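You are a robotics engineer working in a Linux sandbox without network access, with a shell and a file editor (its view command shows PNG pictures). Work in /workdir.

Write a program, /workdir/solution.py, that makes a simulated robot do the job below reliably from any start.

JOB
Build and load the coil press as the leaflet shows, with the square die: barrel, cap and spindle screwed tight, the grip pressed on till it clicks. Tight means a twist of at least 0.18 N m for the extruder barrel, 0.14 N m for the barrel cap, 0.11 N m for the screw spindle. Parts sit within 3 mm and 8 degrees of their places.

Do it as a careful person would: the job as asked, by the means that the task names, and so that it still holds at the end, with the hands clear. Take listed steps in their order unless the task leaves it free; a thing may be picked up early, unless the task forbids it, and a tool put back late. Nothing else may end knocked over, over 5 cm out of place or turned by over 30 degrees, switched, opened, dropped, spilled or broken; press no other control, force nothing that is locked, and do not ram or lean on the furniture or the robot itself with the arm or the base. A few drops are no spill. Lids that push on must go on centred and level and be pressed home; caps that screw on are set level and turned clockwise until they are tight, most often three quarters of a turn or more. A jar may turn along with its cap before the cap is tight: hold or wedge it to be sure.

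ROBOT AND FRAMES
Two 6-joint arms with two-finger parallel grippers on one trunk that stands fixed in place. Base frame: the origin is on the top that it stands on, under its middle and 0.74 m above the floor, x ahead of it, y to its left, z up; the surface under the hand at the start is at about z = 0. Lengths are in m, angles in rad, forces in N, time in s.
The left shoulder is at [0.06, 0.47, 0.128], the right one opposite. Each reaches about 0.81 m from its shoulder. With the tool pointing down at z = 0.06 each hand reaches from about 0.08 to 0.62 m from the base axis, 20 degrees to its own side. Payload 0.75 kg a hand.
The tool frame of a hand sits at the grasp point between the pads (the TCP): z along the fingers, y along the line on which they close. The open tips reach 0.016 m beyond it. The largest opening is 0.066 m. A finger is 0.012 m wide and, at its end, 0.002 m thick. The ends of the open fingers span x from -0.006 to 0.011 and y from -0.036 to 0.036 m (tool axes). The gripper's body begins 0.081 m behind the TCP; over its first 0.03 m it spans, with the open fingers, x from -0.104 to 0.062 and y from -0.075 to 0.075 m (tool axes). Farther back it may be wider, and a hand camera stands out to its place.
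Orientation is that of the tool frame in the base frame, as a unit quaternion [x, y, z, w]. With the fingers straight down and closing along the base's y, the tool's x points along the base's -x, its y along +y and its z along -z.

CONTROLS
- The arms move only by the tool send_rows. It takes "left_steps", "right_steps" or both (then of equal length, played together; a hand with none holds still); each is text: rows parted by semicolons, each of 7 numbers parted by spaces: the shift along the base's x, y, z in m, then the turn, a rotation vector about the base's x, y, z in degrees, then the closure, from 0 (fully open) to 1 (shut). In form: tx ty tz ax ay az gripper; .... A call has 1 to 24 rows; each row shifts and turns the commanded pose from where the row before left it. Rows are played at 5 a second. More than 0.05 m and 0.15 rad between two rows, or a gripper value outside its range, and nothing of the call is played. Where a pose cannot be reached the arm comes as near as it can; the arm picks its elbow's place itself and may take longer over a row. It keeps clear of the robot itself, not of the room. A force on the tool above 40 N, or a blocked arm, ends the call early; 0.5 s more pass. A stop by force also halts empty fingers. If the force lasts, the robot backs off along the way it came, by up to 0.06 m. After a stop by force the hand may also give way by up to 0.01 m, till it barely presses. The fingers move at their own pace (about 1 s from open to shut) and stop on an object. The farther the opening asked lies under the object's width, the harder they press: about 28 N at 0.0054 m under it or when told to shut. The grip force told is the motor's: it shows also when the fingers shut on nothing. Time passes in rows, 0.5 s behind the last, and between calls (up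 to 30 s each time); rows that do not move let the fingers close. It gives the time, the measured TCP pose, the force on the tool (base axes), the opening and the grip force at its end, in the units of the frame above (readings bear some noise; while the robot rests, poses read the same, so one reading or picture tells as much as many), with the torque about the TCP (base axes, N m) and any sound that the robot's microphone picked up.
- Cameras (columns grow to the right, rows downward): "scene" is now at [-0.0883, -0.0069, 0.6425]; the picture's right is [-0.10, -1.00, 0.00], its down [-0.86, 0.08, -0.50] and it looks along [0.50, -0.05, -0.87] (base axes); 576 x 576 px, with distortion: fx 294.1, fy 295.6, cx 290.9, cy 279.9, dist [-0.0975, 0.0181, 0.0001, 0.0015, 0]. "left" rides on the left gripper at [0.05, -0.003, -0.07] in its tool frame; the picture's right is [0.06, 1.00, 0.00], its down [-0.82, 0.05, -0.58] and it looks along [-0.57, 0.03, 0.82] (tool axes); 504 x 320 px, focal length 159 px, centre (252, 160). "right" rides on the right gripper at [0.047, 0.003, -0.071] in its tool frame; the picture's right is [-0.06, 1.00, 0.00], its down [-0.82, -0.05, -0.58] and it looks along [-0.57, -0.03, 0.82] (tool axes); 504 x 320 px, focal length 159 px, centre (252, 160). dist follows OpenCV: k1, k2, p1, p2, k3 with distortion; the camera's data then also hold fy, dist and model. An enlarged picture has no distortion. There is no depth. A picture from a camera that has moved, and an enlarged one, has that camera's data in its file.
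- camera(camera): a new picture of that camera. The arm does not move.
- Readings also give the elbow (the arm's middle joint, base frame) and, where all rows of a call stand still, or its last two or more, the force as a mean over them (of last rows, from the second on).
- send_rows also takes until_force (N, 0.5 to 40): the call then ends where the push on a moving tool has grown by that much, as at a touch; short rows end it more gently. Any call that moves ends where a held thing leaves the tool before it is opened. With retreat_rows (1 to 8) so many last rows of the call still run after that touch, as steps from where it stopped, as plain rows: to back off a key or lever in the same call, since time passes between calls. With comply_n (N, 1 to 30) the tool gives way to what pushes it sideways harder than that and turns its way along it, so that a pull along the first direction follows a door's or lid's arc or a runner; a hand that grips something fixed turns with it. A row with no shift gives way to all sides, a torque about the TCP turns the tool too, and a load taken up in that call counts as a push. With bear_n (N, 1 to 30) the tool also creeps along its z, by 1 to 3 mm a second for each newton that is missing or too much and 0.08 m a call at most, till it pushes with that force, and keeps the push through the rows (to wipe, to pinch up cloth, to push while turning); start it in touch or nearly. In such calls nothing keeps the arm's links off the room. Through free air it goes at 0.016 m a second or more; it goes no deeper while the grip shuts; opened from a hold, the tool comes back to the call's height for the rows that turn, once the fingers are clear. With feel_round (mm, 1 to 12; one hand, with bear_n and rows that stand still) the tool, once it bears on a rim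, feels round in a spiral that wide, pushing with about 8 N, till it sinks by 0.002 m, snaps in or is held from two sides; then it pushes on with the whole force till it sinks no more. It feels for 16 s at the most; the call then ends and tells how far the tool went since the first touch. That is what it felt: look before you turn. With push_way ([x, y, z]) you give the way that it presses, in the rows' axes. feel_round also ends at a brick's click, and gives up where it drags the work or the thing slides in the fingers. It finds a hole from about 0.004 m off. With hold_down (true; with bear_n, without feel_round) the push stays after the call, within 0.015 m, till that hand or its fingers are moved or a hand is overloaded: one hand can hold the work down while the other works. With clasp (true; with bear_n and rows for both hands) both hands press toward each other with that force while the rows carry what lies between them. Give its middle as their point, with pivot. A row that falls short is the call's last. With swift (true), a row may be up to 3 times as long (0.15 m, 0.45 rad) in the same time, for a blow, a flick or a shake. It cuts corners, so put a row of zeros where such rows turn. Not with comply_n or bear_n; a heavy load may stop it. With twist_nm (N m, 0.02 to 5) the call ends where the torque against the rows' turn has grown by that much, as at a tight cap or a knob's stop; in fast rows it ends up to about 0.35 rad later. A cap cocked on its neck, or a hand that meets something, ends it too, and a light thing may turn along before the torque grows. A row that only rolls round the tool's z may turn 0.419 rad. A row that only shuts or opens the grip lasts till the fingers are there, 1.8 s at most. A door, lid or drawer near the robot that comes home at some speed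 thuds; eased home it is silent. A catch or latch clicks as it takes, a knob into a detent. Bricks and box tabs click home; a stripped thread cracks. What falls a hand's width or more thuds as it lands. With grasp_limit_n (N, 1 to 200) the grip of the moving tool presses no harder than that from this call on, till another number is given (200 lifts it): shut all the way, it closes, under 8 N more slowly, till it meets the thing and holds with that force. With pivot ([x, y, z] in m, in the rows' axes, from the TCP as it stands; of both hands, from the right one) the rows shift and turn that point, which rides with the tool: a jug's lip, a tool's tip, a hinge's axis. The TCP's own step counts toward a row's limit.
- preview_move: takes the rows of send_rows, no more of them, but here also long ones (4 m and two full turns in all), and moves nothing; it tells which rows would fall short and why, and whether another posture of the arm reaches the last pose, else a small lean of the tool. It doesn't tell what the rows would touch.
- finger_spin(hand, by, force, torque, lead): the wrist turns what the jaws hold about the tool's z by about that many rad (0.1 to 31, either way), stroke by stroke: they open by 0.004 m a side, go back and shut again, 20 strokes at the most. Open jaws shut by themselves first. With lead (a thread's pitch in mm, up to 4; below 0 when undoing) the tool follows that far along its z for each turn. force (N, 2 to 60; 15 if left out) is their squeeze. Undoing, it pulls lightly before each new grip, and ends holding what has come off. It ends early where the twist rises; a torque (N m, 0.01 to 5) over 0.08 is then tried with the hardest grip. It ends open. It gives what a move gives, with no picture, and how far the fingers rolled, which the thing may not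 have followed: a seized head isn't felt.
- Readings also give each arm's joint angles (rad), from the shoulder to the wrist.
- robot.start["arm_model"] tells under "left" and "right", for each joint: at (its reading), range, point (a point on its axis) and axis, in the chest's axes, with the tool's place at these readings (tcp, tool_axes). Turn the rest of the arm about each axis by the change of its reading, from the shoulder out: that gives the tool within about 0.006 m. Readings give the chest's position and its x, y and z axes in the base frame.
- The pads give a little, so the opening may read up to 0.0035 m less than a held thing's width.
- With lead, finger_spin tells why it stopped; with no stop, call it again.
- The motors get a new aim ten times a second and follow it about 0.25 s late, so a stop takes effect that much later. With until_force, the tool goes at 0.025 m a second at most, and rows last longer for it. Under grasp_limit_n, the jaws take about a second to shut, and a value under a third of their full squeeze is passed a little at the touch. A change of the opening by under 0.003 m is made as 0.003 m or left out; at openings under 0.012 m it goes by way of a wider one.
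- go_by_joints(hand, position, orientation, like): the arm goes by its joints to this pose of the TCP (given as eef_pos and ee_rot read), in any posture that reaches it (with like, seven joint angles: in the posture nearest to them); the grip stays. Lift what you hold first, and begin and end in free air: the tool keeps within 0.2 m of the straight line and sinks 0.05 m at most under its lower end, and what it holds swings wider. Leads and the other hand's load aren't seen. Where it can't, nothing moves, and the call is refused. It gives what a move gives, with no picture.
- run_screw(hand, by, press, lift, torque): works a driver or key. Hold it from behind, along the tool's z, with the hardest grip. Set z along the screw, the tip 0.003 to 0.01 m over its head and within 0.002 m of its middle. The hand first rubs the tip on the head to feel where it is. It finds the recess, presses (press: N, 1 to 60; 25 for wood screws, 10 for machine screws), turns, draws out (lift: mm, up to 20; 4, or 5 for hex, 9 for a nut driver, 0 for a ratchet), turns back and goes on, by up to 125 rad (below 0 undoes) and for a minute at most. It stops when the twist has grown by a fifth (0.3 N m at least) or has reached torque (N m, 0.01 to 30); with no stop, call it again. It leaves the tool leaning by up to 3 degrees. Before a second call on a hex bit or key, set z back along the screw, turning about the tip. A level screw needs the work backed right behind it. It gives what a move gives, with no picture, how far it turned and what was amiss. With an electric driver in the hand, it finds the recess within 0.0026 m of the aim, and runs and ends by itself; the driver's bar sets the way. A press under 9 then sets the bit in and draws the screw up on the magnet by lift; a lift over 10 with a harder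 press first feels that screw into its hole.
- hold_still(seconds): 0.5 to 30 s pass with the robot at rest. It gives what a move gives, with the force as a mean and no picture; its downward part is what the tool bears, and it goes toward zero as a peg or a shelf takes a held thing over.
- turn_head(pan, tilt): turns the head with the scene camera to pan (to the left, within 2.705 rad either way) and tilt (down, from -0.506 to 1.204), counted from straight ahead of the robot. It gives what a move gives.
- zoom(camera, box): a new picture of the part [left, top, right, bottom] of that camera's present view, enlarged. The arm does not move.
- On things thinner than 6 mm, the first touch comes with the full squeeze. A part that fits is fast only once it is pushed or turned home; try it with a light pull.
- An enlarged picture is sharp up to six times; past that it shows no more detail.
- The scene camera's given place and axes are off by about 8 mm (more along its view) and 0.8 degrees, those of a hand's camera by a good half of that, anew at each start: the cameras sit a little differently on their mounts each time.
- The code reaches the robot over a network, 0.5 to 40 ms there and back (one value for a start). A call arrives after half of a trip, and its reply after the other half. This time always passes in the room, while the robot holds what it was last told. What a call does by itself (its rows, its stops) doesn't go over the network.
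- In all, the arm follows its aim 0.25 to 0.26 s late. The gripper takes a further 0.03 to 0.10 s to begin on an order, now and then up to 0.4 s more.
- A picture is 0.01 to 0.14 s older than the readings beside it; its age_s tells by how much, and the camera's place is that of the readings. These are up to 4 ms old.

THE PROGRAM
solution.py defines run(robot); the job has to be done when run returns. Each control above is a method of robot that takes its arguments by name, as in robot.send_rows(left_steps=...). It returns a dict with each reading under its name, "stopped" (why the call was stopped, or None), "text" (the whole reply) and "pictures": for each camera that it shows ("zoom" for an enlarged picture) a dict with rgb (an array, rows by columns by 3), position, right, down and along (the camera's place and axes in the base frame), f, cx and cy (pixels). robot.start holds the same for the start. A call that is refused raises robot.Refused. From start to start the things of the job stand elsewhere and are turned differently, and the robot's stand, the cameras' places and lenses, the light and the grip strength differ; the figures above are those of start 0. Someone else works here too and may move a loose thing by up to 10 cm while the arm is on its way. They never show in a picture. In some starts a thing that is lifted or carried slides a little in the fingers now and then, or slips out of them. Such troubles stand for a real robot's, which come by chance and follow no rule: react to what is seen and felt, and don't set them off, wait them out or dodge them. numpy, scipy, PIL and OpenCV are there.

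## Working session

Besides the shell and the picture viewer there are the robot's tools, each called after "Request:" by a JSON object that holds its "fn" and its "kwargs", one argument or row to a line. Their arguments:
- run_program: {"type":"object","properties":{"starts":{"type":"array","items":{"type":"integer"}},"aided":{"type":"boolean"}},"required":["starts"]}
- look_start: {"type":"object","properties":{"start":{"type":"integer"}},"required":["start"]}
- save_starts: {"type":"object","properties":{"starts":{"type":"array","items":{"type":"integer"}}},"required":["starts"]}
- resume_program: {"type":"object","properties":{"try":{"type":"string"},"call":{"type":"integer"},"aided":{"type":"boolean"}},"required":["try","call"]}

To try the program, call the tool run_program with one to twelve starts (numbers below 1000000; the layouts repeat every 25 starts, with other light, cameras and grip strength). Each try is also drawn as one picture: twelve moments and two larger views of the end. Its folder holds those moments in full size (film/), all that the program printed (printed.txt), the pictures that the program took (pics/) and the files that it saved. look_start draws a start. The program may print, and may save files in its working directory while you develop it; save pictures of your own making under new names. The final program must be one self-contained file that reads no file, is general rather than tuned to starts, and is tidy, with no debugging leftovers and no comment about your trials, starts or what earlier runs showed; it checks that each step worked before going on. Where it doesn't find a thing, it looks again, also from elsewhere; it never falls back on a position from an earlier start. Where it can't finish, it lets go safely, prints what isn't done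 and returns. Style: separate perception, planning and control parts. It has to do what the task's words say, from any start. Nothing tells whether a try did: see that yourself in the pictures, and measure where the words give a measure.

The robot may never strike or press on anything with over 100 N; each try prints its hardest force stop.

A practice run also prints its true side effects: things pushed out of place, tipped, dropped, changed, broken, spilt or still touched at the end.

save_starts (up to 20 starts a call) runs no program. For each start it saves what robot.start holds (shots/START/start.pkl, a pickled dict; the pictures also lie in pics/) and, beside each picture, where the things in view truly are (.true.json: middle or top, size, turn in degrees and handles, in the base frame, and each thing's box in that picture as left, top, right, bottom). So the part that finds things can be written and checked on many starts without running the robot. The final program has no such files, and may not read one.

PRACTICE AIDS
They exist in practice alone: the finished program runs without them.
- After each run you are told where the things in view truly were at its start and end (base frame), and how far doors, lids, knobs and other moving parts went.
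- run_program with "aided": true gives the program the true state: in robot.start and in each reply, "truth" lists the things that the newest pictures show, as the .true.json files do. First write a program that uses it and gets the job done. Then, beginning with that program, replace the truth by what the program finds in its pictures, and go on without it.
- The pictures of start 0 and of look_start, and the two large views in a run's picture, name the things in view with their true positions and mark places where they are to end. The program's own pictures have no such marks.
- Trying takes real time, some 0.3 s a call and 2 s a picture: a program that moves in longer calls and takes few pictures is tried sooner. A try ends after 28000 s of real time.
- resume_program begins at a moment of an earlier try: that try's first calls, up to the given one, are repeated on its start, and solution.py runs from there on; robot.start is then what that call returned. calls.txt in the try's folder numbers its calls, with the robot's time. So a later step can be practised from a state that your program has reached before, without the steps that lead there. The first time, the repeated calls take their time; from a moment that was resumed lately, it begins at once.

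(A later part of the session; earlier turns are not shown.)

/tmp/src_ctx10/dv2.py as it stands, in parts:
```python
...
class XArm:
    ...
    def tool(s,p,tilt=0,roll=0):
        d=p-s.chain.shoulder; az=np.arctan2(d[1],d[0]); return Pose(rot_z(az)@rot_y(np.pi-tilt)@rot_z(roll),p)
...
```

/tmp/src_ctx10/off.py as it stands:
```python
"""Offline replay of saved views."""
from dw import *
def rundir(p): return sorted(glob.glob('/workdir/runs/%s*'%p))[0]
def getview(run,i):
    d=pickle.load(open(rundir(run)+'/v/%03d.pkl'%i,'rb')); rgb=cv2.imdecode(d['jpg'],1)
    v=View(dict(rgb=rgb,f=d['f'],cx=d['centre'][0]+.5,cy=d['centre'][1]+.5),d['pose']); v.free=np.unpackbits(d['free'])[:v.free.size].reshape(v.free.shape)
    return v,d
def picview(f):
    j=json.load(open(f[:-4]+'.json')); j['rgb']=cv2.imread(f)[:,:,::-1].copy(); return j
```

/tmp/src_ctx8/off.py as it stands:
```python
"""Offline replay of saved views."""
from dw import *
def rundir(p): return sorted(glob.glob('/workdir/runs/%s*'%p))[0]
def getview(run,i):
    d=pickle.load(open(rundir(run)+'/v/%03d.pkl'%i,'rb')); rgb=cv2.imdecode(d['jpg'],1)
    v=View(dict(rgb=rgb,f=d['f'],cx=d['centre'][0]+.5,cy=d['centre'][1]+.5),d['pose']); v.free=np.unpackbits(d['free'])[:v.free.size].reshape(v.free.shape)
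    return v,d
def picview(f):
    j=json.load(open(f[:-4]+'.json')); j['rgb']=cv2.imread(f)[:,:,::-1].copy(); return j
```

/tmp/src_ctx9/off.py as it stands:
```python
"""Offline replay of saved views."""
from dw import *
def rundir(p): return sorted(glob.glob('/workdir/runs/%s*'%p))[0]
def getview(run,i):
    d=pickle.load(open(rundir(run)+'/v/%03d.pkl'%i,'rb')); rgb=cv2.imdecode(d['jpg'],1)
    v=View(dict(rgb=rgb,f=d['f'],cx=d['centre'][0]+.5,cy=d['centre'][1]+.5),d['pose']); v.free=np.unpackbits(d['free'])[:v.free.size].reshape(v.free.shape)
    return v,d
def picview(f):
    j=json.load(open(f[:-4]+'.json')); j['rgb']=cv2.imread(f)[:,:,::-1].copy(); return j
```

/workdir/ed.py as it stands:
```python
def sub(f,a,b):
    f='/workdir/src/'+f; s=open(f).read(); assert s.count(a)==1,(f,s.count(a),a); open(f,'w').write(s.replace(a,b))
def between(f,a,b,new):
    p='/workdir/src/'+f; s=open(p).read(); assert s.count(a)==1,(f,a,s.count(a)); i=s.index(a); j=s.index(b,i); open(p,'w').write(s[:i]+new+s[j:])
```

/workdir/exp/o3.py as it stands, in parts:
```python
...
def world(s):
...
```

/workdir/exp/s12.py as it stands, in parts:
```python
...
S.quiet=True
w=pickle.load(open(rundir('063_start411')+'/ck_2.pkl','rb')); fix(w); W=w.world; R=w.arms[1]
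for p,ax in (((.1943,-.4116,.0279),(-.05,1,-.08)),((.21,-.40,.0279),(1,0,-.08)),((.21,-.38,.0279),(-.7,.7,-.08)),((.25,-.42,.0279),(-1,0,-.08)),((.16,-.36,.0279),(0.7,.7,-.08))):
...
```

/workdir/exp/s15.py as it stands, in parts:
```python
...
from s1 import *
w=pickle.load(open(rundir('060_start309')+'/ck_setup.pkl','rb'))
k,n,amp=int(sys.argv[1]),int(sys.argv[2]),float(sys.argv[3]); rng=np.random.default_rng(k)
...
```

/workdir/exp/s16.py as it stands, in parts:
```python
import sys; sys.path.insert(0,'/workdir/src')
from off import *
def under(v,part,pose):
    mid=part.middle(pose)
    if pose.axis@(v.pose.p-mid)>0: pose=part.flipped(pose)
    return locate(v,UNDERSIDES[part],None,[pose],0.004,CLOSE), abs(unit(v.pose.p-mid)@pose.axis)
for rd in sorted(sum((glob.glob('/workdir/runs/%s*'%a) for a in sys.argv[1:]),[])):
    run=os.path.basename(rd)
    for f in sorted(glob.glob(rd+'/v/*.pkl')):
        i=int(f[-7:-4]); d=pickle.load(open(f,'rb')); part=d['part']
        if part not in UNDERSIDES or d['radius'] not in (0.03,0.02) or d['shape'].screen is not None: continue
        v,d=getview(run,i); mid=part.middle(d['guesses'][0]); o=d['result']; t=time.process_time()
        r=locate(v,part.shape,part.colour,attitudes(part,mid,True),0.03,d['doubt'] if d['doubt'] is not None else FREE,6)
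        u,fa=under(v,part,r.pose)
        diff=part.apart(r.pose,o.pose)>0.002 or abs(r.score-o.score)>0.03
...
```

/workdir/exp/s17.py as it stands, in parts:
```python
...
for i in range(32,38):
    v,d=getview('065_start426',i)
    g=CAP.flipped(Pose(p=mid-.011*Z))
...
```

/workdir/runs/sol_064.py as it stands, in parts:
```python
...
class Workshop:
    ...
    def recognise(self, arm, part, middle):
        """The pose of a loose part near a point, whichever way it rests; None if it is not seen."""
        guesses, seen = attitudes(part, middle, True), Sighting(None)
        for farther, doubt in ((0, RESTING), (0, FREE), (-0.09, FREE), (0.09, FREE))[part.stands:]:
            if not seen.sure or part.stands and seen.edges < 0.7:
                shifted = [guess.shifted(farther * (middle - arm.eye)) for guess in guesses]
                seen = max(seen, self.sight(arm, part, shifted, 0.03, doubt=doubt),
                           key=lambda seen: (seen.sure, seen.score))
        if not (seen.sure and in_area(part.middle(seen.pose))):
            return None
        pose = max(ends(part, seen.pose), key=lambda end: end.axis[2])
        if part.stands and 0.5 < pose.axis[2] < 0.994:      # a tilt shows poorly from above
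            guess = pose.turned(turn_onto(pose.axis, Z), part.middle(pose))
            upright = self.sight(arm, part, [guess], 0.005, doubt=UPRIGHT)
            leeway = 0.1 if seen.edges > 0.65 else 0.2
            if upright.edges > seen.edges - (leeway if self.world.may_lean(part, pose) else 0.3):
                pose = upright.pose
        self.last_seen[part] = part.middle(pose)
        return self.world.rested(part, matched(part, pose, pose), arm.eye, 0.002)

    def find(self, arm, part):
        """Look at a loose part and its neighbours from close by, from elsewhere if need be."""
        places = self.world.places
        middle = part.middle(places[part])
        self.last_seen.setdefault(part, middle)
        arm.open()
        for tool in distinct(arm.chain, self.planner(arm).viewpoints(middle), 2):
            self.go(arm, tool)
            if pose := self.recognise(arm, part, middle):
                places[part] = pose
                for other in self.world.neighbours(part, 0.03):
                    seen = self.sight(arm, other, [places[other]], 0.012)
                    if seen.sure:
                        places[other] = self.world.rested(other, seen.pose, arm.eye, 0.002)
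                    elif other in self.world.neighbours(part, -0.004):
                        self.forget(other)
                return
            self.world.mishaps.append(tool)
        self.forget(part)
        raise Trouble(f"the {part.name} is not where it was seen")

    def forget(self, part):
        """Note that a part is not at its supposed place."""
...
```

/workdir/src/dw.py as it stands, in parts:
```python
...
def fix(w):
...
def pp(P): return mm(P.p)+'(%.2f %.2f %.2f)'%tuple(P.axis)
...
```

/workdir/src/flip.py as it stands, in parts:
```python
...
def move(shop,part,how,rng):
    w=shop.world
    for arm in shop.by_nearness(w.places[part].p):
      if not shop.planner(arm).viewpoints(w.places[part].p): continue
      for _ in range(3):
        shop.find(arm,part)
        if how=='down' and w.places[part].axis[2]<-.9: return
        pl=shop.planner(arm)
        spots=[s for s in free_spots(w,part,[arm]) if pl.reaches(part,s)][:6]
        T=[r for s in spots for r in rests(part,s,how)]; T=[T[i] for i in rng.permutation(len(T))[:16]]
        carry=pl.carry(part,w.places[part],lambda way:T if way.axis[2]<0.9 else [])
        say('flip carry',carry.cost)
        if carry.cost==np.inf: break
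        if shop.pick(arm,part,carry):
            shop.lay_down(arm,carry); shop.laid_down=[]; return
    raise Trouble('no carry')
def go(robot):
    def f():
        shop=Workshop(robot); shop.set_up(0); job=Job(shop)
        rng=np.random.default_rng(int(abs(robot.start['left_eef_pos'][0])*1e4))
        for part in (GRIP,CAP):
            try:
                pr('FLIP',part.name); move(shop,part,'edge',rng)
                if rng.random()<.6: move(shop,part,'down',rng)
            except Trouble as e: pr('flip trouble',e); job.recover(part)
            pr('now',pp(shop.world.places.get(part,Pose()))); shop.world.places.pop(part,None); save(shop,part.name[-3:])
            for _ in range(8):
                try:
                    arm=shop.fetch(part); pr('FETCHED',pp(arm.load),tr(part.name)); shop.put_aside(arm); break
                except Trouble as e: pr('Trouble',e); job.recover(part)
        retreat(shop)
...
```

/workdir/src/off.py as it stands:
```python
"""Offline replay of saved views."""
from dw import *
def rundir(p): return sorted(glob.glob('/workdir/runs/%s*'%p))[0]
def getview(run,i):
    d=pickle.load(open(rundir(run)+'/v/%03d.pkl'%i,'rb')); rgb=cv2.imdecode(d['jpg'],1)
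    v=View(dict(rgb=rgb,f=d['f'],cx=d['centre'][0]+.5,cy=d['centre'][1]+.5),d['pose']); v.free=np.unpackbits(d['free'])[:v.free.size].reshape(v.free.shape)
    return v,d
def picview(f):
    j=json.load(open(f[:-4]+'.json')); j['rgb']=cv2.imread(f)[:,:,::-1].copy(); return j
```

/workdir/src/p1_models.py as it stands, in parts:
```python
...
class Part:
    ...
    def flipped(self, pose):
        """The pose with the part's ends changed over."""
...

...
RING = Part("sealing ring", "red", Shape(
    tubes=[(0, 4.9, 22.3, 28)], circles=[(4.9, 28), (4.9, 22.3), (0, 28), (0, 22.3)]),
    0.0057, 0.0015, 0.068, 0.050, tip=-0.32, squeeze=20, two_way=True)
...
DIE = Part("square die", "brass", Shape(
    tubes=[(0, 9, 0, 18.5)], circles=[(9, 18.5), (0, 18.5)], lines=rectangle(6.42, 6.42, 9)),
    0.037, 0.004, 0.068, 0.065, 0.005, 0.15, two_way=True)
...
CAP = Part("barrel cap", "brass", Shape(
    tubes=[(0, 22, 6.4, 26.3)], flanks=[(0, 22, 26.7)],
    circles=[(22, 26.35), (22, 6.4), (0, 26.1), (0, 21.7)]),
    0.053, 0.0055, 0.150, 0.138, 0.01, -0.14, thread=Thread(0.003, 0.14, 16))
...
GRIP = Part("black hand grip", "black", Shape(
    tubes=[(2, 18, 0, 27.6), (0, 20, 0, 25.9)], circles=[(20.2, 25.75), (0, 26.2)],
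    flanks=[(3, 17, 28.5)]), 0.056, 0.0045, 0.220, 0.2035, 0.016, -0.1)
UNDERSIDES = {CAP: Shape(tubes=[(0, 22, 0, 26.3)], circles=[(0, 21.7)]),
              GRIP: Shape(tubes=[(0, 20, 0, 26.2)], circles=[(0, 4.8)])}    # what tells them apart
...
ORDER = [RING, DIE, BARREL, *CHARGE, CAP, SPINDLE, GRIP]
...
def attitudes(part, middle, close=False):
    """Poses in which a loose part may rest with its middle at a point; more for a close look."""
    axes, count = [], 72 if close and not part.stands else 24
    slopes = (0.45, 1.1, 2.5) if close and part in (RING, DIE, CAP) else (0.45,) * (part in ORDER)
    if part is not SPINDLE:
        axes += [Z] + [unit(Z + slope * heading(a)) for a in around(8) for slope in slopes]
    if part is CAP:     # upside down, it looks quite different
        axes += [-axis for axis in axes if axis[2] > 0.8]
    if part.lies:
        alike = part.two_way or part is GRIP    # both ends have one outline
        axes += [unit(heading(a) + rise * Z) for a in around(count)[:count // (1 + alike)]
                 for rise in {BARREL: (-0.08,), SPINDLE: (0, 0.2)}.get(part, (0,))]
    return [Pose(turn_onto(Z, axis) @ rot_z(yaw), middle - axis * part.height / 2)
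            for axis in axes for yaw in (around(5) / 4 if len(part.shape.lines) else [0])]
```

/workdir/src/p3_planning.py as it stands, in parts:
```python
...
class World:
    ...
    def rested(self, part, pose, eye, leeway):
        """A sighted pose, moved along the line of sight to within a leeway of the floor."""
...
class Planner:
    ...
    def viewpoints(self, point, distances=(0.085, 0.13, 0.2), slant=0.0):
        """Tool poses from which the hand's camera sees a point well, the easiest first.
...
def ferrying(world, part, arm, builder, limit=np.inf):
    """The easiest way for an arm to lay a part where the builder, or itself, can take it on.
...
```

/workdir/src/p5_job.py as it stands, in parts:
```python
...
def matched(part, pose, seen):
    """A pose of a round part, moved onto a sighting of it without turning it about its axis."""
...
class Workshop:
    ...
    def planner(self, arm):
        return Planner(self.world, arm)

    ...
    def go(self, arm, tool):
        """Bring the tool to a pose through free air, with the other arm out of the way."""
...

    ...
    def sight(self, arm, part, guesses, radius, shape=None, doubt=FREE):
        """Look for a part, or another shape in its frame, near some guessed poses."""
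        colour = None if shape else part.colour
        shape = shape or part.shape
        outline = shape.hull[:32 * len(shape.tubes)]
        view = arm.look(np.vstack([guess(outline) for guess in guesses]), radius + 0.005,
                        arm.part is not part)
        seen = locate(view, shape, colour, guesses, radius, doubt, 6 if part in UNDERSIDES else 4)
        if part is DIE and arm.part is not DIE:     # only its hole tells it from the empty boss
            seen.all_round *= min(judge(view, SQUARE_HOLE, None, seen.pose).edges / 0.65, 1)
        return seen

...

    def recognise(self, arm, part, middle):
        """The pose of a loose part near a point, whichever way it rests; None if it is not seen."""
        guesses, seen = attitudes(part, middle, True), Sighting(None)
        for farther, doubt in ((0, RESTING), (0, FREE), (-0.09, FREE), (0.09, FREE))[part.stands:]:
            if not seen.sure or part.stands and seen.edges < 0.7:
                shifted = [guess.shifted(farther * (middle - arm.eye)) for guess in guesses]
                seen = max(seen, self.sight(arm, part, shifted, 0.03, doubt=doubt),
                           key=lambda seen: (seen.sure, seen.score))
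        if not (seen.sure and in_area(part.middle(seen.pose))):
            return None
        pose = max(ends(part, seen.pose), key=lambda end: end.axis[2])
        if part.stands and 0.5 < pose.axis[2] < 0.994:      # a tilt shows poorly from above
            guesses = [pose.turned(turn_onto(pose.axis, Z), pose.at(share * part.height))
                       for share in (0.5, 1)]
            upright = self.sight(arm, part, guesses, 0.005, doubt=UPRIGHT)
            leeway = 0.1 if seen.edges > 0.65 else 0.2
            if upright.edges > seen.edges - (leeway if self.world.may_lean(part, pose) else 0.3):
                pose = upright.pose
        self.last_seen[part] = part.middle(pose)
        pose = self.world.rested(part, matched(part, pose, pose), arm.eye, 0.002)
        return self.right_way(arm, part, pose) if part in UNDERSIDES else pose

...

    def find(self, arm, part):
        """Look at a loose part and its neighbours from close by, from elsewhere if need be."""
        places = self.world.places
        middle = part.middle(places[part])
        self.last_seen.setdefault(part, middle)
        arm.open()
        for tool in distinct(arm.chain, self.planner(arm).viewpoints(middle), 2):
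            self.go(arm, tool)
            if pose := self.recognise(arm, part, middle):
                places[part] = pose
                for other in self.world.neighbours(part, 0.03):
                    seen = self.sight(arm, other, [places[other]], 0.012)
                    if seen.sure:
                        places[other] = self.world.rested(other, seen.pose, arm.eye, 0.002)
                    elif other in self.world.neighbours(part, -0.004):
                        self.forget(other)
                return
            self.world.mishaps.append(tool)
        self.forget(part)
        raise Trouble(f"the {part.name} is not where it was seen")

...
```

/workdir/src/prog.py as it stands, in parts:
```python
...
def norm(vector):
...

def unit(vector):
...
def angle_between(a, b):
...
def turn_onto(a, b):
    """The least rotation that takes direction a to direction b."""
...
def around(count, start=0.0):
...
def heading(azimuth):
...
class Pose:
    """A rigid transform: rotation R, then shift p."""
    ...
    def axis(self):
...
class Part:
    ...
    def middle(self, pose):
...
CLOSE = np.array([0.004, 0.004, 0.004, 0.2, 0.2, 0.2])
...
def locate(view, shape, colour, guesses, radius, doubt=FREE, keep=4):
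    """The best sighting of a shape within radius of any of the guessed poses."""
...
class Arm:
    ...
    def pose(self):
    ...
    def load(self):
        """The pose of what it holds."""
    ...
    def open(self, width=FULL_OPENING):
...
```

View /workdir/view/a.png

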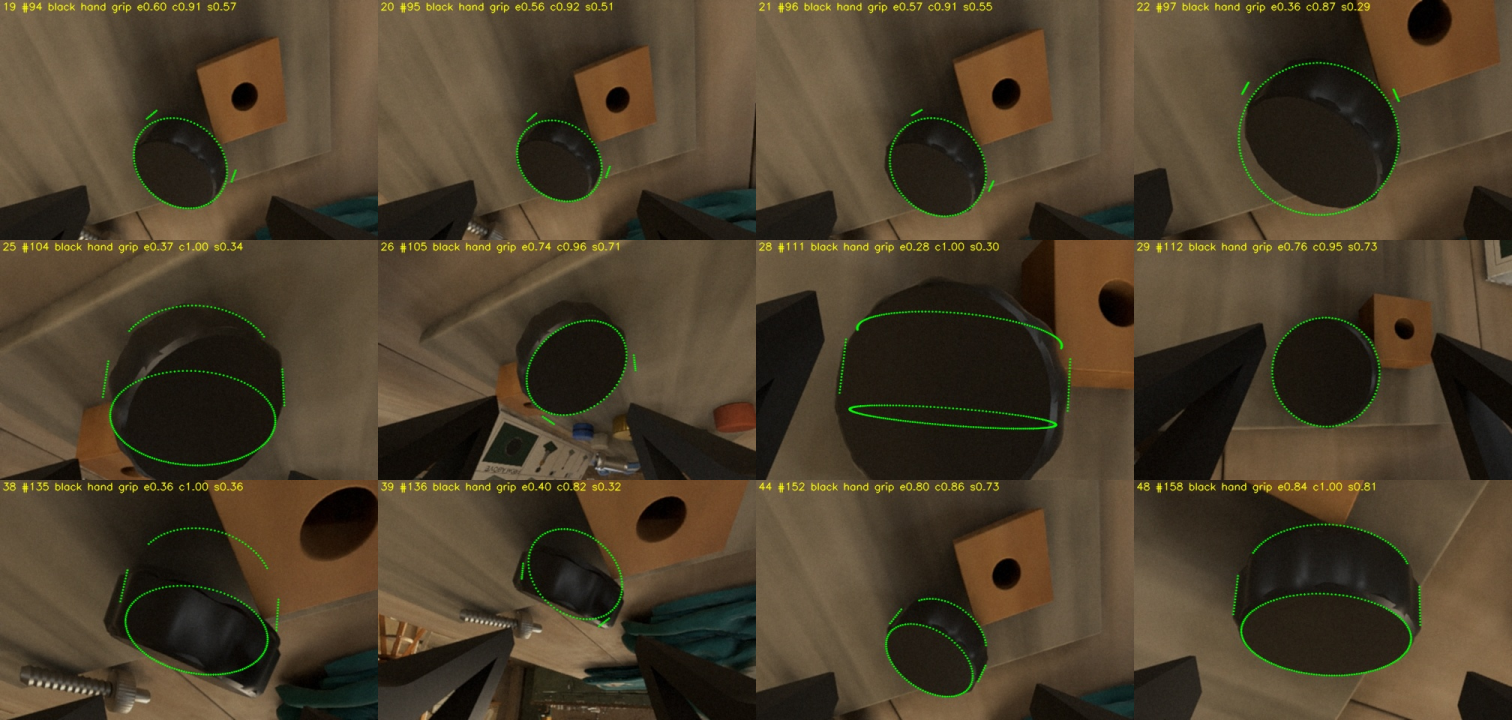

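```bash
cd /workdir && cat > exp/s18.py <<'E'
import sys; sys.path.insert(0,'/workdir/src')
from off import *
def att(mid,slopes,n):
    axes=[Z]+[unit(Z+s*heading(a+k*np.pi/n)) for a in around(n) for k,s in enumerate(slopes)]+[heading(a) for a in around(24)[:12]]
    return [Pose(turn_onto(Z,a),mid-a*.01) for a in axes]
cases=[('066_start428',i,(.5,.18,.85)) for i in (19,20,21,26,29,32,33,34,39,40,41,42,43,44)]+[('065_start425',i,None) for i in (14,15,16)]+[('065_start426',i,(0,0,1)) for i in (24,25,26)]+[('060_start309',i,(0,0,1)) for i in (113,114,115,118,119,120)]+[('063_start411',i,None) for i in (123,124,125,128,129,130)]+[('063_start422',i,(0,0,1)) for i in (102,103,104,108,109,110)]+[('063_start416',i,(0,0,1)) for i in (121,122,123)]
for run,i,ax in cases:
    try: v,d=getview(run,i)
    except Exception as e: v,d=getview(run.replace('063','060'),i)
    mid=GRIP.middle(d['guesses'][0]); out=[]
    for slopes,n,keep in (((.45,),8,6),((.45,),8,99),((.35,.8),8,99),((.3,.65,1.3),10,99)):
        t=time.process_time(); r=locate(v,GRIP.shape,'black',att(mid,slopes,n),.03,FREE,keep)
        a=r.pose.axis*np.sign(r.pose.axis[2])
        out.append('s%.2f z%2.0f '%(r.score,1000*GRIP.middle(r.pose)[2])+('%2.0f°'%np.degrees(angle_between(a,ax)) if ax else '(%.1f %.1f)'%tuple(a[:2])))
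    print(run[-3:],i,' | '.join(out),'%.1fs'%(time.process_time()-t),flush=True)
E
OMP_NUM_THREADS=1 python exp/s18.py
```

```text
428 19 s0.57 z51 15° | s0.57 z51 15° | s0.58 z51 15° | s0.58 z51 15° 0.9s
428 20 s0.52 z51 13° | s0.52 z51 13° | s0.55 z51 14° | s0.52 z50 80° 1.1s
428 21 s0.55 z44 20° | s0.55 z44 20° | s0.73 z39  1° | s0.73 z39  1° 0.6s
428 26 s0.71 z44 100° | s0.71 z44 100° | s0.80 z40  2° | s0.71 z44 100° 0.8s
428 29 s0.73 z47  7° | s0.73 z47  7° | s0.72 z47  6° | s0.72 z42  2° 1.1s
428 32 s0.57 z50 15° | s0.57 z50 15° | s0.73 z40  1° | s0.57 z50 15° 1.1s
428 33 s0.59 z50 15° | s0.59 z50 15° | s0.60 z50 15° | s0.58 z51 15° 0.6s
428 34 s0.48 z34  4° | s0.48 z34  4° | s0.70 z39  1° | s0.70 z39  1° 0.6s
428 39 s0.35 z32 11° | s0.36 z 5 75° | s0.56 z31  4° | s0.62 z35  2° 0.6s
428 40 s0.37 z 6 76° | s0.37 z 6 76° | s0.37 z 6 76° | s0.42 z29 22° 0.6s
428 41 s0.36 z21 10° | s0.38 z26 12° | s0.56 z31  4° | s0.57 z33  0° 0.6s
428 42 s0.57 z50 15° | s0.57 z50 15° | s0.57 z50 15° | s0.57 z50 15° 1.0s
428 43 s0.61 z50 16° | s0.61 z50 16° | s0.61 z50 16° | s0.50 z59 13° 1.0s
428 44 s0.72 z39  1° | s0.72 z39  1° | s0.72 z39  1° | s0.72 z39  1° 1.1s
425 14 s0.44 z12 (-0.2 -0.3) | s0.45 z12 (0.0 0.3) | s0.45 z12 (0.0 0.3) | s0.44 z17 (0.3 0.2) 0.8s
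425 15 s0.67 z25 (-0.5 0.1) | s0.67 z25 (-0.5 0.1) | s0.67 z25 (-0.5 0.1) | s0.67 z25 (-0.5 0.2) 0.6s
425 16 s0.42 z-1 (0.0 -0.3) | s0.42 z-1 (0.0 -0.3) | s0.45 z10 (0.3 0.2) | s0.44 z 9 (0.3 0.1) 0.6s
426 24 s0.69 z34  0° | s0.69 z35  0° | s0.69 z37 50° | s0.69 z34  0° 0.7s
426 25 s0.63 z31  1° | s0.63 z31  1° | s0.63 z33 40° | s0.63 z31  1° 0.7s
426 26 s0.67 z36 36° | s0.67 z36 36° | s0.67 z36 36° | s0.68 z34  1° 1.2s
309 113 s0.27 z33 87° | s0.27 z33 87° | s0.27 z33 87° | s0.27 z33 87° 0.9s
309 114 s0.18 z14 89° | s0.18 z14 89° | s0.18 z14 89° | s0.19 z14 47° 1.5s
309 115 s0.21 z20 87° | s0.21 z 7 89° | s0.21 z 7 89° | s0.21 z 7 89° 0.7s
309 118 s0.18 z16 85° | s0.16 z 9 89° | s0.16 z 9 89° | s0.16 z 9 89° 1.3s
309 119 s0.21 z21 86° | s0.21 z 6 90° | s0.21 z 6 90° | s0.21 z 6 90° 0.8s
309 120 s0.18 z 9 89° | s0.18 z 9 89° | s0.18 z 9 89° | s0.18 z 9 89° 1.8s
411 123 s0.62 z27 (-0.6 0.1) | s0.62 z27 (-0.6 0.1) | s0.59 z27 (-0.6 0.1) | s0.60 z27 (0.0 0.3) 1.1s
411 124 s0.62 z26 (0.0 0.3) | s0.62 z26 (0.0 0.3) | s0.62 z26 (0.0 0.3) | s0.62 z27 (0.0 0.3) 0.8s
411 125 s0.59 z21 (-0.0 0.3) | s0.59 z21 (-0.0 0.3) | s0.59 z21 (-0.0 0.3) | s0.59 z21 (-0.0 0.3) 0.6s
411 128 s0.36 z34 (0.1 0.1) | s0.36 z34 (0.1 0.1) | s0.36 z34 (0.1 0.1) | s0.35 z35 (0.1 0.1) 0.6s
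411 129 s0.30 z44 (0.2 0.2) | s0.32 z39 (0.0 0.2) | s0.31 z38 (0.2 0.0) | s0.34 z37 (0.0 0.2) 0.8s
411 130 s0.39 z32 (-0.0 -0.3) | s0.63 z16 (-0.2 -0.2) | s0.64 z16 (-0.2 -0.2) | s0.44 z25 (-0.1 -0.2) 0.6s
422 102 s0.52 z11  0° | s0.52 z11  0° | s0.52 z11  0° | s0.52 z11  0° 0.6s
422 103 s0.51 z11  0° | s0.51 z11  0° | s0.51 z11  0° | s0.51 z11  0° 0.9s
422 104 s0.33 z13 21° | s0.33 z13 21° | s0.33 z13 21° | s0.38 z 6 53° 0.9s
422 108 s0.52 z38  0° | s0.52 z38  0° | s0.52 z38 18° | s0.52 z38 17° 0.9s
422 109 s0.54 z40 22° | s0.57 z39 11° | s0.58 z39 17° | s0.58 z39 18° 0.6s
422 110 s0.29 z31 20° | s0.29 z31 20° | s0.48 z38 22° | s0.47 z36 10° 0.6s
416 121 s0.57 z34 25° | s0.57 z34 25° | s0.59 z40 18° | s0.58 z40  4° 0.6s
416 122 s0.63 z41 21° | s0.63 z41 21° | s0.65 z39  6° | s0.63 z39 15° 0.5s
416 123 s0.41 z30 24° | s0.46 z29 29° | s0.44 z31 25° | s0.42 z30 15° 0.5s
```

```bash
cd /workdir && grep -n "place extruder barrel\|place screw\|place wooden" runs/066_start428/trace.txt | cut -c1-150; python - <<'E'
import pickle,numpy as np
_,L=pickle.load(open('/workdir/runs/066_start428/log.pkl','rb'))
for i in range(187,194):
    c,k,r=L[i]; print(i+1,c,len(k.get('right_steps','').split(';')),r.get('right_eef_pos'),r.get('right_wrist_force'),r.get('stopped'))
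E
ls runs/066_start428/film
```

```text
4:#18 t20   place wooden block [451.1 217.5 10.2](-0.01 0.00 1.00) yaw -1
13:#18 t20   place extruder barrel [331.8 -248.3 32.3](0.85 -0.52 0.04) yaw 54
14:#18 t20   place screw spindle [604.1 241.8 26.7](-0.47 0.88 -0.05) yaw 30
57:#90 t265   place wooden block [451.1 217.5 10.2](-0.01 0.00 1.00) yaw -1
65:#90 t265   place extruder barrel [331.8 -248.3 32.3](0.85 -0.52 0.04) yaw 54
66:#90 t265   place screw spindle [604.1 241.8 26.7](-0.47 0.88 -0.05) yaw 30
98:#123 t358   place wooden block [442.6 213.2 11.7](0.02 0.01 1.00) yaw -1
106:#123 t358   place extruder barrel [331.8 -248.3 32.3](0.85 -0.52 0.04) yaw 54
107:#123 t358   place screw spindle [604.1 241.8 26.7](-0.47 0.88 -0.05) yaw 30
131:#146 t426   place wooden block [442.2 213.4 11.7](0.02 0.02 1.00) yaw -1
139:#146 t426   place extruder barrel [331.8 -248.3 32.3](0.85 -0.52 0.04) yaw 54
140:#146 t426   place screw spindle [604.1 241.8 26.7](-0.47 0.88 -0.05) yaw 30
201:#227 t606   place wooden block [442.5 213.7 11.7](0.02 0.01 1.00) yaw -1
208:#227 t606   place extruder barrel [303.1 -309.9 30.3](0.90 -0.43 0.06) yaw 59
209:#227 t606   place screw spindle [604.1 241.8 26.7](-0.47 0.88 -0.05) yaw 30
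188 send_rows 24 [0.3978, -0.3684, 0.0919] [-11.2, 2.2, 0.7] None
189 send_rows 5 [0.4032, -0.371, 0.077] [-8.7, 1.4, 3.1] None
190 zoom 1 None None None
191 send_rows 4 [0.4106, -0.3575, 0.0663] [6.0, 3.4, 34.0] None
192 send_rows 19 [0.4111, -0.3566, 0.0661] [1.1, 1.6, 0.4] stopped in row 4 (right hand): the force on the tool passed its limit at 40 N (the readings are from after the stop); the commanded pose is now the measured one
193 send_rows 1 [0.4114, -0.3563, 0.0665] [1.7, 0.7, 0.7] None
194 send_rows 5 [0.4135, -0.3667, 0.1099] [-2.4, 1.1, -8.2] None
00_0s.png
01_40s.png
02_90s.png
03_127s.png
04_154s.png
05_203s.png
06_245s.png
07_336s.png
08_413s.png
09_538s.png
10_637s.png
11_745s.png
```

```bash
cd /workdir && cat > /tmp/e.py <<'E'
from ed import *
sub('p5_job.py','''    def recognise(self, arm, part, middle):
        """The pose of a loose part near a point, whichever way it rests; None if it is not seen."""
''','''    def make_out(self, arm, part, middle):
        """The pose of a loose part near a point, whichever way it rests; None if it is not seen."""
''')
between('p5_job.py','''        pose = self.world.rested(part, matched(part, pose, pose), arm.eye, 0.002)
        return self.right_way''','''    def find(self, arm, part):''','''        return self.world.rested(part, matched(part, pose, pose), arm.eye, 0.002)

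    def recognise(self, arm, part, middle):
        """Like make_out, but it also tells the underside of the cap or the grip from the top.

        That takes a view of one end; the black grip also has to show its side.
        """
        pose = self.make_out(arm, part, middle)
        if not pose or part not in UNDERSIDES:
            return pose

        def amiss(tool):
            facing = abs(unit(tool(arm.mount.p) - part.middle(pose)) @ pose.axis)
            return max(0.55 - facing, (facing - 0.85) * (part is GRIP), 0)

        if amiss(arm.pose):
            tools = self.planner(arm).viewpoints(part.middle(pose))
            self.go(arm, min([arm.pose, *tools], key=amiss))
            pose = self.make_out(arm, part, part.middle(pose)) or pose
        near, far = sorted([pose, part.flipped(pose)], key=lambda end: norm(end.p - arm.eye))
        hollow = self.sight(arm, part, [near], 0.005, UNDERSIDES[part], CLOSE).score > 0.65
        return near if hollow else far

''')
sub('p5_job.py','''6 if part in UNDERSIDES else 4)''','''12 if part in UNDERSIDES else 4)''')
sub('p1_models.py','''    slopes = (0.45, 1.1, 2.5) if close and part in (RING, DIE, CAP) else (0.45,) * (part in ORDER)
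''','''    slopes = (0.45,) * (part in ORDER)
    if close:
        slopes += (1.1, 2.5) if part in (RING, DIE, CAP) else (0.85,) * (part is GRIP)
''')
E
PYTHONPATH=. python /tmp/e.py; python build.py; sed -i "s/else FREE,6)/else FREE,12)/" exp/s16.py
cat > exp/s19.py <<'E'
import sys; sys.path.insert(0,'/workdir/src')
from off import *
for run,tag,part,p in (('066_start426','cap',CAP,(.535,.19)),('066_start427','rip',GRIP,(.526,.203)),('066_start427','cap',CAP,(.417,.144))):
    w=pickle.load(open(rundir(run)+'/ck_%s.pkl'%tag,'rb')); fix(w)
    w.world.places[part]=part.flipped(Pose(p=(*p,.012)))
    for arm in w.arms:
        t=time.process_time(); c=prog.ferrying(w.world,part,arm,w.builder)
        print(run,part.name,arm.hand,c.cost,c.target and pp(c.target),'%.1fs'%(time.process_time()-t))
        if c.target:
            print('  pick',(c.source@c.grasp).axis,'lay',(c.target@c.grasp).axis)
E
cd /tmp && OMP_NUM_THREADS=1 python /workdir/exp/s19.py
```

```text
066_start426 barrel cap left 2.499631001538165 [418.0 -77.4 38.3](0.50 -0.87 0.00) 3.8s
  pick [-0.13 -0.74 -0.66] lay [ 0.33 -0.57 -0.75]
066_start426 barrel cap right inf None 0.4s
066_start427 black hand grip left 2.0392076333401716 [422.2 24.6 39.6](-0.00 -1.00 0.00) 2.5s
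  pick [-0.16 -0.59 -0.79] lay [-0.   -0.79 -0.62]
066_start427 black hand grip right inf None 0.5s
066_start427 barrel cap left 2.4380028576409822 [422.2 25.6 38.3](-0.00 -1.00 0.00) 2.4s
  pick [-0.07 -0.75 -0.66] lay [-0.   -0.66 -0.75]
066_start427 barrel cap right inf None 0.6s
```

```bash
cd /workdir && sed -i 's/if rng.random()<.6: move/if rng.random()<.8: move/' src/flip.py && sed -i "s/carry=pl.carry(part,w.places\[part\],lambda way:T if way.axis\[2\]<0.9 else \[\])/carry=pl.carry(part,w.places[part],lambda way:[r@Pose(rot_z(t-bearing(way))) for r in T[:8] for t in around(2)] if how=='edge' else T)/" src/flip.py
```

```text
(no output)
```

Request:
{"fn": "run_program", "kwargs": {
  "starts": [427,430,431,440],
  "aided": true
}}

```text
start 427: the program ran to its end; ended at 722 s after 291 calls; force stops 0; side effects: none; picture: runs/067_start427/film.png
truly, at the start (base frame, m): extruder stand middle [0.53, -0.075, 0.046], turned 90.0 degrees; sealing ring middle [0.49, -0.345, 0.023], turned 90.0 degrees; square die middle [0.58, -0.295, 0.023], turned 90.0 degrees; terracotta clay plug middle [0.674, 0.051, 0.012], turned 25.0 degrees; white clay plug middle [0.403, -0.118, 0.024], turned 106.0 degrees; extruder piston middle [0.609, 0.042, 0.022], turned -149.0 degrees; extruder barrel middle [0.388, -0.328, 0.035], turned 101.0 degrees; barrel cap middle [0.481, 0.144, 0.023], turned 107.0 degrees; screw spindle middle [0.522, 0.29, 0.018], turned 60.0 degrees; black hand grip middle [0.628, 0.271, 0.02], turned -41.0 degrees; coil press leaflet middle [0.244, -0.032, 0.133], turned 93.0 degrees; folded teal t-shirt middle [0.546, 0.668, 0.031], turned 91.0 degrees; folded teal t-shirt middle [0.537, 0.663, 0.01], turned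 89.0 degrees; teal t-shirt middle [0.382, 0.415, 0.035], its own corners (two of the hem, then the upper outer ends) [[0.462, 0.409, 0.002], [0.383, 0.389, 0.001], [0.364, 0.513, 0.001], [0.442, 0.341, 0.003]], the middle of its top edge [0.289, 0.467, 0.002], 18% lying open; coil press ware board middle [0.51, -0.075, 0.02], turned 90.0 degrees; strap die middle [0.58, -0.225, 0.023], turned 90.0 degrees
truly, at the end (base frame, m): extruder stand middle [0.53, -0.075, 0.046], turned 90.0 degrees; sealing ring middle [0.49, -0.345, 0.023], turned 90.0 degrees; square die middle [0.58, -0.295, 0.023], turned 90.0 degrees; terracotta clay plug middle [0.674, 0.051, 0.012], turned 25.0 degrees; white clay plug middle [0.403, -0.118, 0.024], turned 106.0 degrees; extruder piston middle [0.609, 0.042, 0.022], turned -149.0 degrees; extruder barrel middle [0.388, -0.329, 0.035], turned 101.0 degrees; barrel cap middle [0.42, -0.173, 0.023], turned -117.0 degrees; screw spindle middle [0.521, 0.29, 0.018], turned 68.0 degrees; black hand grip middle [0.502, -0.258, 0.022], turned 26.0 degrees; blue towel middle [0.322, -0.541, 0.019], its own corners [[0.266, -0.623, 0.001], [0.216, -0.476, 0.002], [0.312, -0.466, 0.029], [0.437, -0.581, 0.001]], 25% lying open; teal t-shirt middle [0.382, 0.415, 0.035], its own corners (two of the hem, then the upper outer ends) [[0.462, 0.409, 0.002], [0.383, 0.389, 0.001], [0.364, 0.513, 0.001], [0.442, 0.341, 0.003]], the middle of its top edge [0.289, 0.467, 0.002], 18% lying open; folded teal t-shirt middle [0.546, 0.668, 0.031], turned 91.0 degrees; folded teal t-shirt middle [0.537, 0.663, 0.01], turned 89.0 degrees; round die middle [0.58, -0.365, 0.023], turned 90.0 degrees
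#66 FLIP black hand grip
#119 flip trouble no carry
#119 now [411.0 101.5 42.1](-0.00 1.00 -0.03)
#173 FETCHED [420.2 6.4 52.7](0.01 0.02 1.00) TRUE mid-stand [-113.0 76.0 50.0] y163 t1
#181 FLIP barrel cap
#234 now [521.5 195.3 36.2](0.01 -0.01 -1.00)
#282 FETCHED [423.0 21.8 75.0](-0.03 -1.00 0.00) TRUE mid-stand [-111.0 77.0 61.0] y-1 t90

start 430: the program ran to its end; ended at 722 s after 285 calls; force stops 0; side effects: none; picture: runs/067_start430/film.png
truly, at the start (base frame, m): extruder stand middle [0.535, -0.034, 0.046], turned -88.0 degrees; sealing ring middle [0.49, -0.345, 0.023], turned 90.0 degrees; square die middle [0.58, -0.295, 0.023], turned 90.0 degrees; terracotta clay plug middle [0.477, 0.115, 0.024], turned -91.0 degrees; white clay plug middle [0.418, 0.052, 0.024], turned -167.0 degrees; extruder piston middle [0.577, 0.155, 0.022], turned 178.0 degrees; extruder barrel middle [0.395, -0.325, 0.036], turned 139.0 degrees; barrel cap middle [0.651, 0.135, 0.02], turned 180.0 degrees; screw spindle middle [0.356, 0.158, 0.012], turned -133.0 degrees; black hand grip middle [0.385, 0.237, 0.022], turned 5.0 degrees; coil press leaflet middle [0.23, -0.075, 0.133], turned 90.0 degrees; coil press ware board middle [0.51, -0.075, 0.02], turned 90.0 degrees; strap die middle [0.58, -0.225, 0.023], turned 90.0 degrees; teal t-shirt middle [0.382, 0.415, 0.035], its own corners (two of the hem, then the upper outer ends) [[0.462, 0.409, 0.002], [0.383, 0.389, 0.001], [0.364, 0.513, 0.001], [0.442, 0.341, 0.003]], the middle of its top edge [0.289, 0.467, 0.002], 18% lying open; round die middle [0.58, -0.365, 0.023], turned 90.0 degrees; blue towel middle [0.322, -0.541, 0.019], its own corners [[0.266, -0.623, 0.001],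 [0.216, -0.476, 0.002], [0.312, -0.466, 0.029], [0.437, -0.581, 0.001]], 25% lying open
truly, at the end (base frame, m): extruder stand middle [0.535, -0.034, 0.046], turned -88.0 degrees; sealing ring middle [0.49, -0.345, 0.023], turned 90.0 degrees; square die middle [0.58, -0.295, 0.023], turned 90.0 degrees; terracotta clay plug middle [0.477, 0.115, 0.024], turned -91.0 degrees; white clay plug middle [0.418, 0.052, 0.024], turned -167.0 degrees; extruder piston middle [0.577, 0.155, 0.022], turned 178.0 degrees; extruder barrel middle [0.399, -0.32, 0.035], turned 73.0 degrees; barrel cap middle [0.419, -0.131, 0.023], turned 169.0 degrees; screw spindle middle [0.356, 0.158, 0.012], turned -133.0 degrees; black hand grip middle [0.484, -0.252, 0.022], turned 36.0 degrees; blue towel middle [0.322, -0.541, 0.019], its own corners [[0.266, -0.623, 0.001], [0.216, -0.476, 0.002], [0.312, -0.466, 0.029], [0.437, -0.581, 0.001]], 25% lying open; teal t-shirt middle [0.382, 0.415, 0.035], its own corners (two of the hem, then the upper outer ends) [[0.462, 0.409, 0.002], [0.383, 0.389, 0.001], [0.364, 0.513, 0.001], [0.442, 0.341, 0.003]], the middle of its top edge [0.289, 0.467, 0.002], 18% lying open; folded teal t-shirt middle [0.546, 0.668, 0.031], turned 91.0 degrees; folded teal t-shirt middle [0.537, 0.663, 0.01], turned 89.0 degrees; round die middle [0.58, -0.365, 0.023], turned 90.0 degrees
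#67 FLIP black hand grip
#121 now [519.5 235.0 32.3](-0.00 -0.00 -1.00)
#169 FETCHED [423.2 -18.9 83.6](0.01 -1.00 0.03) TRUE mid-stand [-117.0 -3.0 70.0] y0 t88
#176 FLIP barrel cap
#225 now [521.8 154.6 34.7](0.00 -0.01 -1.00)
#276 FETCHED [424.2 -14.5 74.5](-0.01 -1.00 -0.01) TRUE mid-stand [-115.0 1.0 61.0] y0 t90

start 431: the program ran to its end; ended at 598 s after 227 calls; force stops 0; side effects: none; picture: runs/067_start431/film.png
truly, at the start (base frame, m): extruder stand middle [0.549, -0.059, 0.046], turned 88.0 degrees; sealing ring middle [0.497, -0.327, 0.023], turned 88.0 degrees; square die middle [0.589, -0.281, 0.023], turned 88.0 degrees; terracotta clay plug middle [0.41, 0.117, 0.024], turned -86.0 degrees; white clay plug middle [0.381, 0.053, 0.016], turned 87.0 degrees; extruder piston middle [0.638, 0.101, 0.022], turned 121.0 degrees; extruder barrel middle [0.444, -0.225, 0.037], turned 72.0 degrees; barrel cap middle [0.53, 0.118, 0.023], turned -16.0 degrees; screw spindle middle [0.533, 0.296, 0.016], turned 112.0 degrees; black hand grip middle [0.601, 0.228, 0.022], turned -64.0 degrees; coil press leaflet middle [0.23, -0.022, 0.133], turned 80.0 degrees; coil press ware board middle [0.529, -0.058, 0.02], turned 88.0 degrees; strap die middle [0.592, -0.211, 0.023], turned 88.0 degrees; teal t-shirt middle [0.382, 0.415, 0.035], its own corners (two of the hem, then the upper outer ends) [[0.462, 0.409, 0.002], [0.383, 0.389, 0.001], [0.364, 0.513, 0.001], [0.442, 0.341, 0.003]], the middle of its top edge [0.289, 0.467, 0.002], 18% lying open; round die middle [0.586, -0.351, 0.023], turned 88.0 degrees; blue towel middle [0.322, -0.541, 0.019], its own corners [[0.266, -0.623, 0.001], [0.216, -0.476, 0.002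], [0.312, -0.466, 0.029], [0.437, -0.581, 0.001]], 25% lying open
truly, at the end (base frame, m): extruder stand middle [0.549, -0.059, 0.046], turned 88.0 degrees; sealing ring middle [0.497, -0.327, 0.023], turned 88.0 degrees; square die middle [0.589, -0.281, 0.023], turned 88.0 degrees; terracotta clay plug middle [0.41, 0.117, 0.024], turned -86.0 degrees; white clay plug middle [0.381, 0.053, 0.016], turned 87.0 degrees; extruder piston middle [0.638, 0.101, 0.022], turned 121.0 degrees; extruder barrel middle [0.444, -0.225, 0.037], turned 72.0 degrees; barrel cap middle [0.441, -0.053, 0.023], turned -66.0 degrees; screw spindle middle [0.533, 0.296, 0.016], turned 112.0 degrees; black hand grip middle [0.429, -0.354, 0.022], turned -177.0 degrees; blue towel middle [0.322, -0.541, 0.019], its own corners [[0.266, -0.623, 0.001], [0.216, -0.476, 0.002], [0.312, -0.466, 0.029], [0.437, -0.581, 0.001]], 25% lying open; teal t-shirt middle [0.382, 0.415, 0.035], its own corners (two of the hem, then the upper outer ends) [[0.462, 0.409, 0.002], [0.383, 0.389, 0.001], [0.364, 0.513, 0.001], [0.442, 0.341, 0.003]], the middle of its top edge [0.289, 0.467, 0.002], 18% lying open; folded teal t-shirt middle [0.546, 0.668, 0.031], turned 91.0 degrees; folded teal t-shirt middle [0.537, 0.663, 0.01], turned 89.0 degrees; round die middle [0.586, -0.351, 0.023], turned 88.0 degrees
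#65 FLIP black hand grip
#99 flip trouble no carry
#99 now [605.1 247.9 42.1](-0.88 -0.47 -0.04)
#154 FETCHED [443.4 2.3 50.7](0.01 -0.00 1.00) TRUE mid-stand [-106.0 59.0 49.0] y176 t1
#161 FLIP barrel cap
#175 flip trouble the barrel cap does not lie as it was seen
#175 now [0.0 0.0 0.0](0.00 0.00 1.00)
#219 FETCHED [443.5 -32.6 49.5](0.00 0.01 1.00) TRUE mid-stand [-107.0 23.0 49.0] y-58 t1

start 440: the program ran to its end; ended at 724 s after 294 calls; force stops 0; side effects: none; picture: runs/067_start440/film.png
truly, at the start (base frame, m): extruder stand middle [0.601, 0.149, 0.045], turned -8.0 degrees; sealing ring middle [0.485, -0.344, 0.023], turned 89.0 degrees; square die middle [0.576, -0.295, 0.023], turned 89.0 degrees; terracotta clay plug middle [0.352, 0.06, 0.016], turned 85.0 degrees; white clay plug middle [0.639, 0.034, 0.024], turned 112.0 degrees; extruder piston middle [0.438, 0.0, 0.022], turned 28.0 degrees; extruder barrel middle [0.403, -0.245, 0.037], turned -139.0 degrees; barrel cap middle [0.439, 0.123, 0.023], turned 2.0 degrees; screw spindle middle [0.407, 0.18, 0.024], turned -118.0 degrees; black hand grip middle [0.572, 0.278, 0.018], turned 115.0 degrees; coil press leaflet middle [0.223, -0.082, 0.133], turned 88.0 degrees; coil press ware board middle [0.509, -0.074, 0.02], turned 89.0 degrees; strap die middle [0.577, -0.225, 0.023], turned 89.0 degrees; teal t-shirt middle [0.382, 0.415, 0.035], its own corners (two of the hem, then the upper outer ends) [[0.462, 0.409, 0.002], [0.383, 0.389, 0.001], [0.364, 0.513, 0.001], [0.442, 0.341, 0.003]], the middle of its top edge [0.289, 0.467, 0.002], 18% lying open; round die middle [0.575, -0.365, 0.023], turned 89.0 degrees
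truly, at the end (base frame, m): extruder stand middle [0.601, 0.149, 0.045], turned -8.0 degrees; sealing ring middle [0.488, -0.345, 0.023], turned 87.0 degrees; square die middle [0.576, -0.295, 0.023], turned 89.0 degrees; terracotta clay plug middle [0.352, 0.06, 0.016], turned 85.0 degrees; white clay plug middle [0.639, 0.034, 0.024], turned 112.0 degrees; extruder piston middle [0.438, 0.0, 0.022], turned 28.0 degrees; extruder barrel middle [0.404, -0.245, 0.037], turned -139.0 degrees; barrel cap middle [0.478, 0.145, 0.023], turned 71.0 degrees; screw spindle middle [0.408, 0.182, 0.024], turned -97.0 degrees; black hand grip middle [0.484, 0.062, 0.04], turned -135.0 degrees; blue towel middle [0.322, -0.541, 0.019], its own corners [[0.266, -0.623, 0.001], [0.216, -0.476, 0.002], [0.312, -0.466, 0.029], [0.437, -0.581, 0.001]], 25% lying open; teal t-shirt middle [0.382, 0.415, 0.035], its own corners (two of the hem, then the upper outer ends) [[0.462, 0.409, 0.002], [0.383, 0.389, 0.001], [0.364, 0.513, 0.001], [0.442, 0.341, 0.003]], the middle of its top edge [0.289, 0.467, 0.002], 18% lying open; folded teal t-shirt middle [0.546, 0.668, 0.031], turned 91.0 degrees; folded teal t-shirt middle [0.537, 0.663, 0.01], turned 89.0 degrees; round die middle [0.575, -0.365, 0.023], turned 89.0 degrees
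#68 FLIP black hand grip
#122 now [480.3 50.0 39.3](-0.04 0.00 -1.00)
#183 FETCHED [471.7 48.3 79.1](0.87 0.49 0.06) TRUE mid-stand [-121.0 -86.0 69.0] y-48 t87
#190 FLIP barrel cap
#235 now [407.0 -346.7 34.9](0.00 0.00 -1.00)
#285 FETCHED [417.8 -94.5 75.5](0.07 1.00 0.00) TRUE mid-stand [-179.0 -221.0 66.0] y177 t89
```

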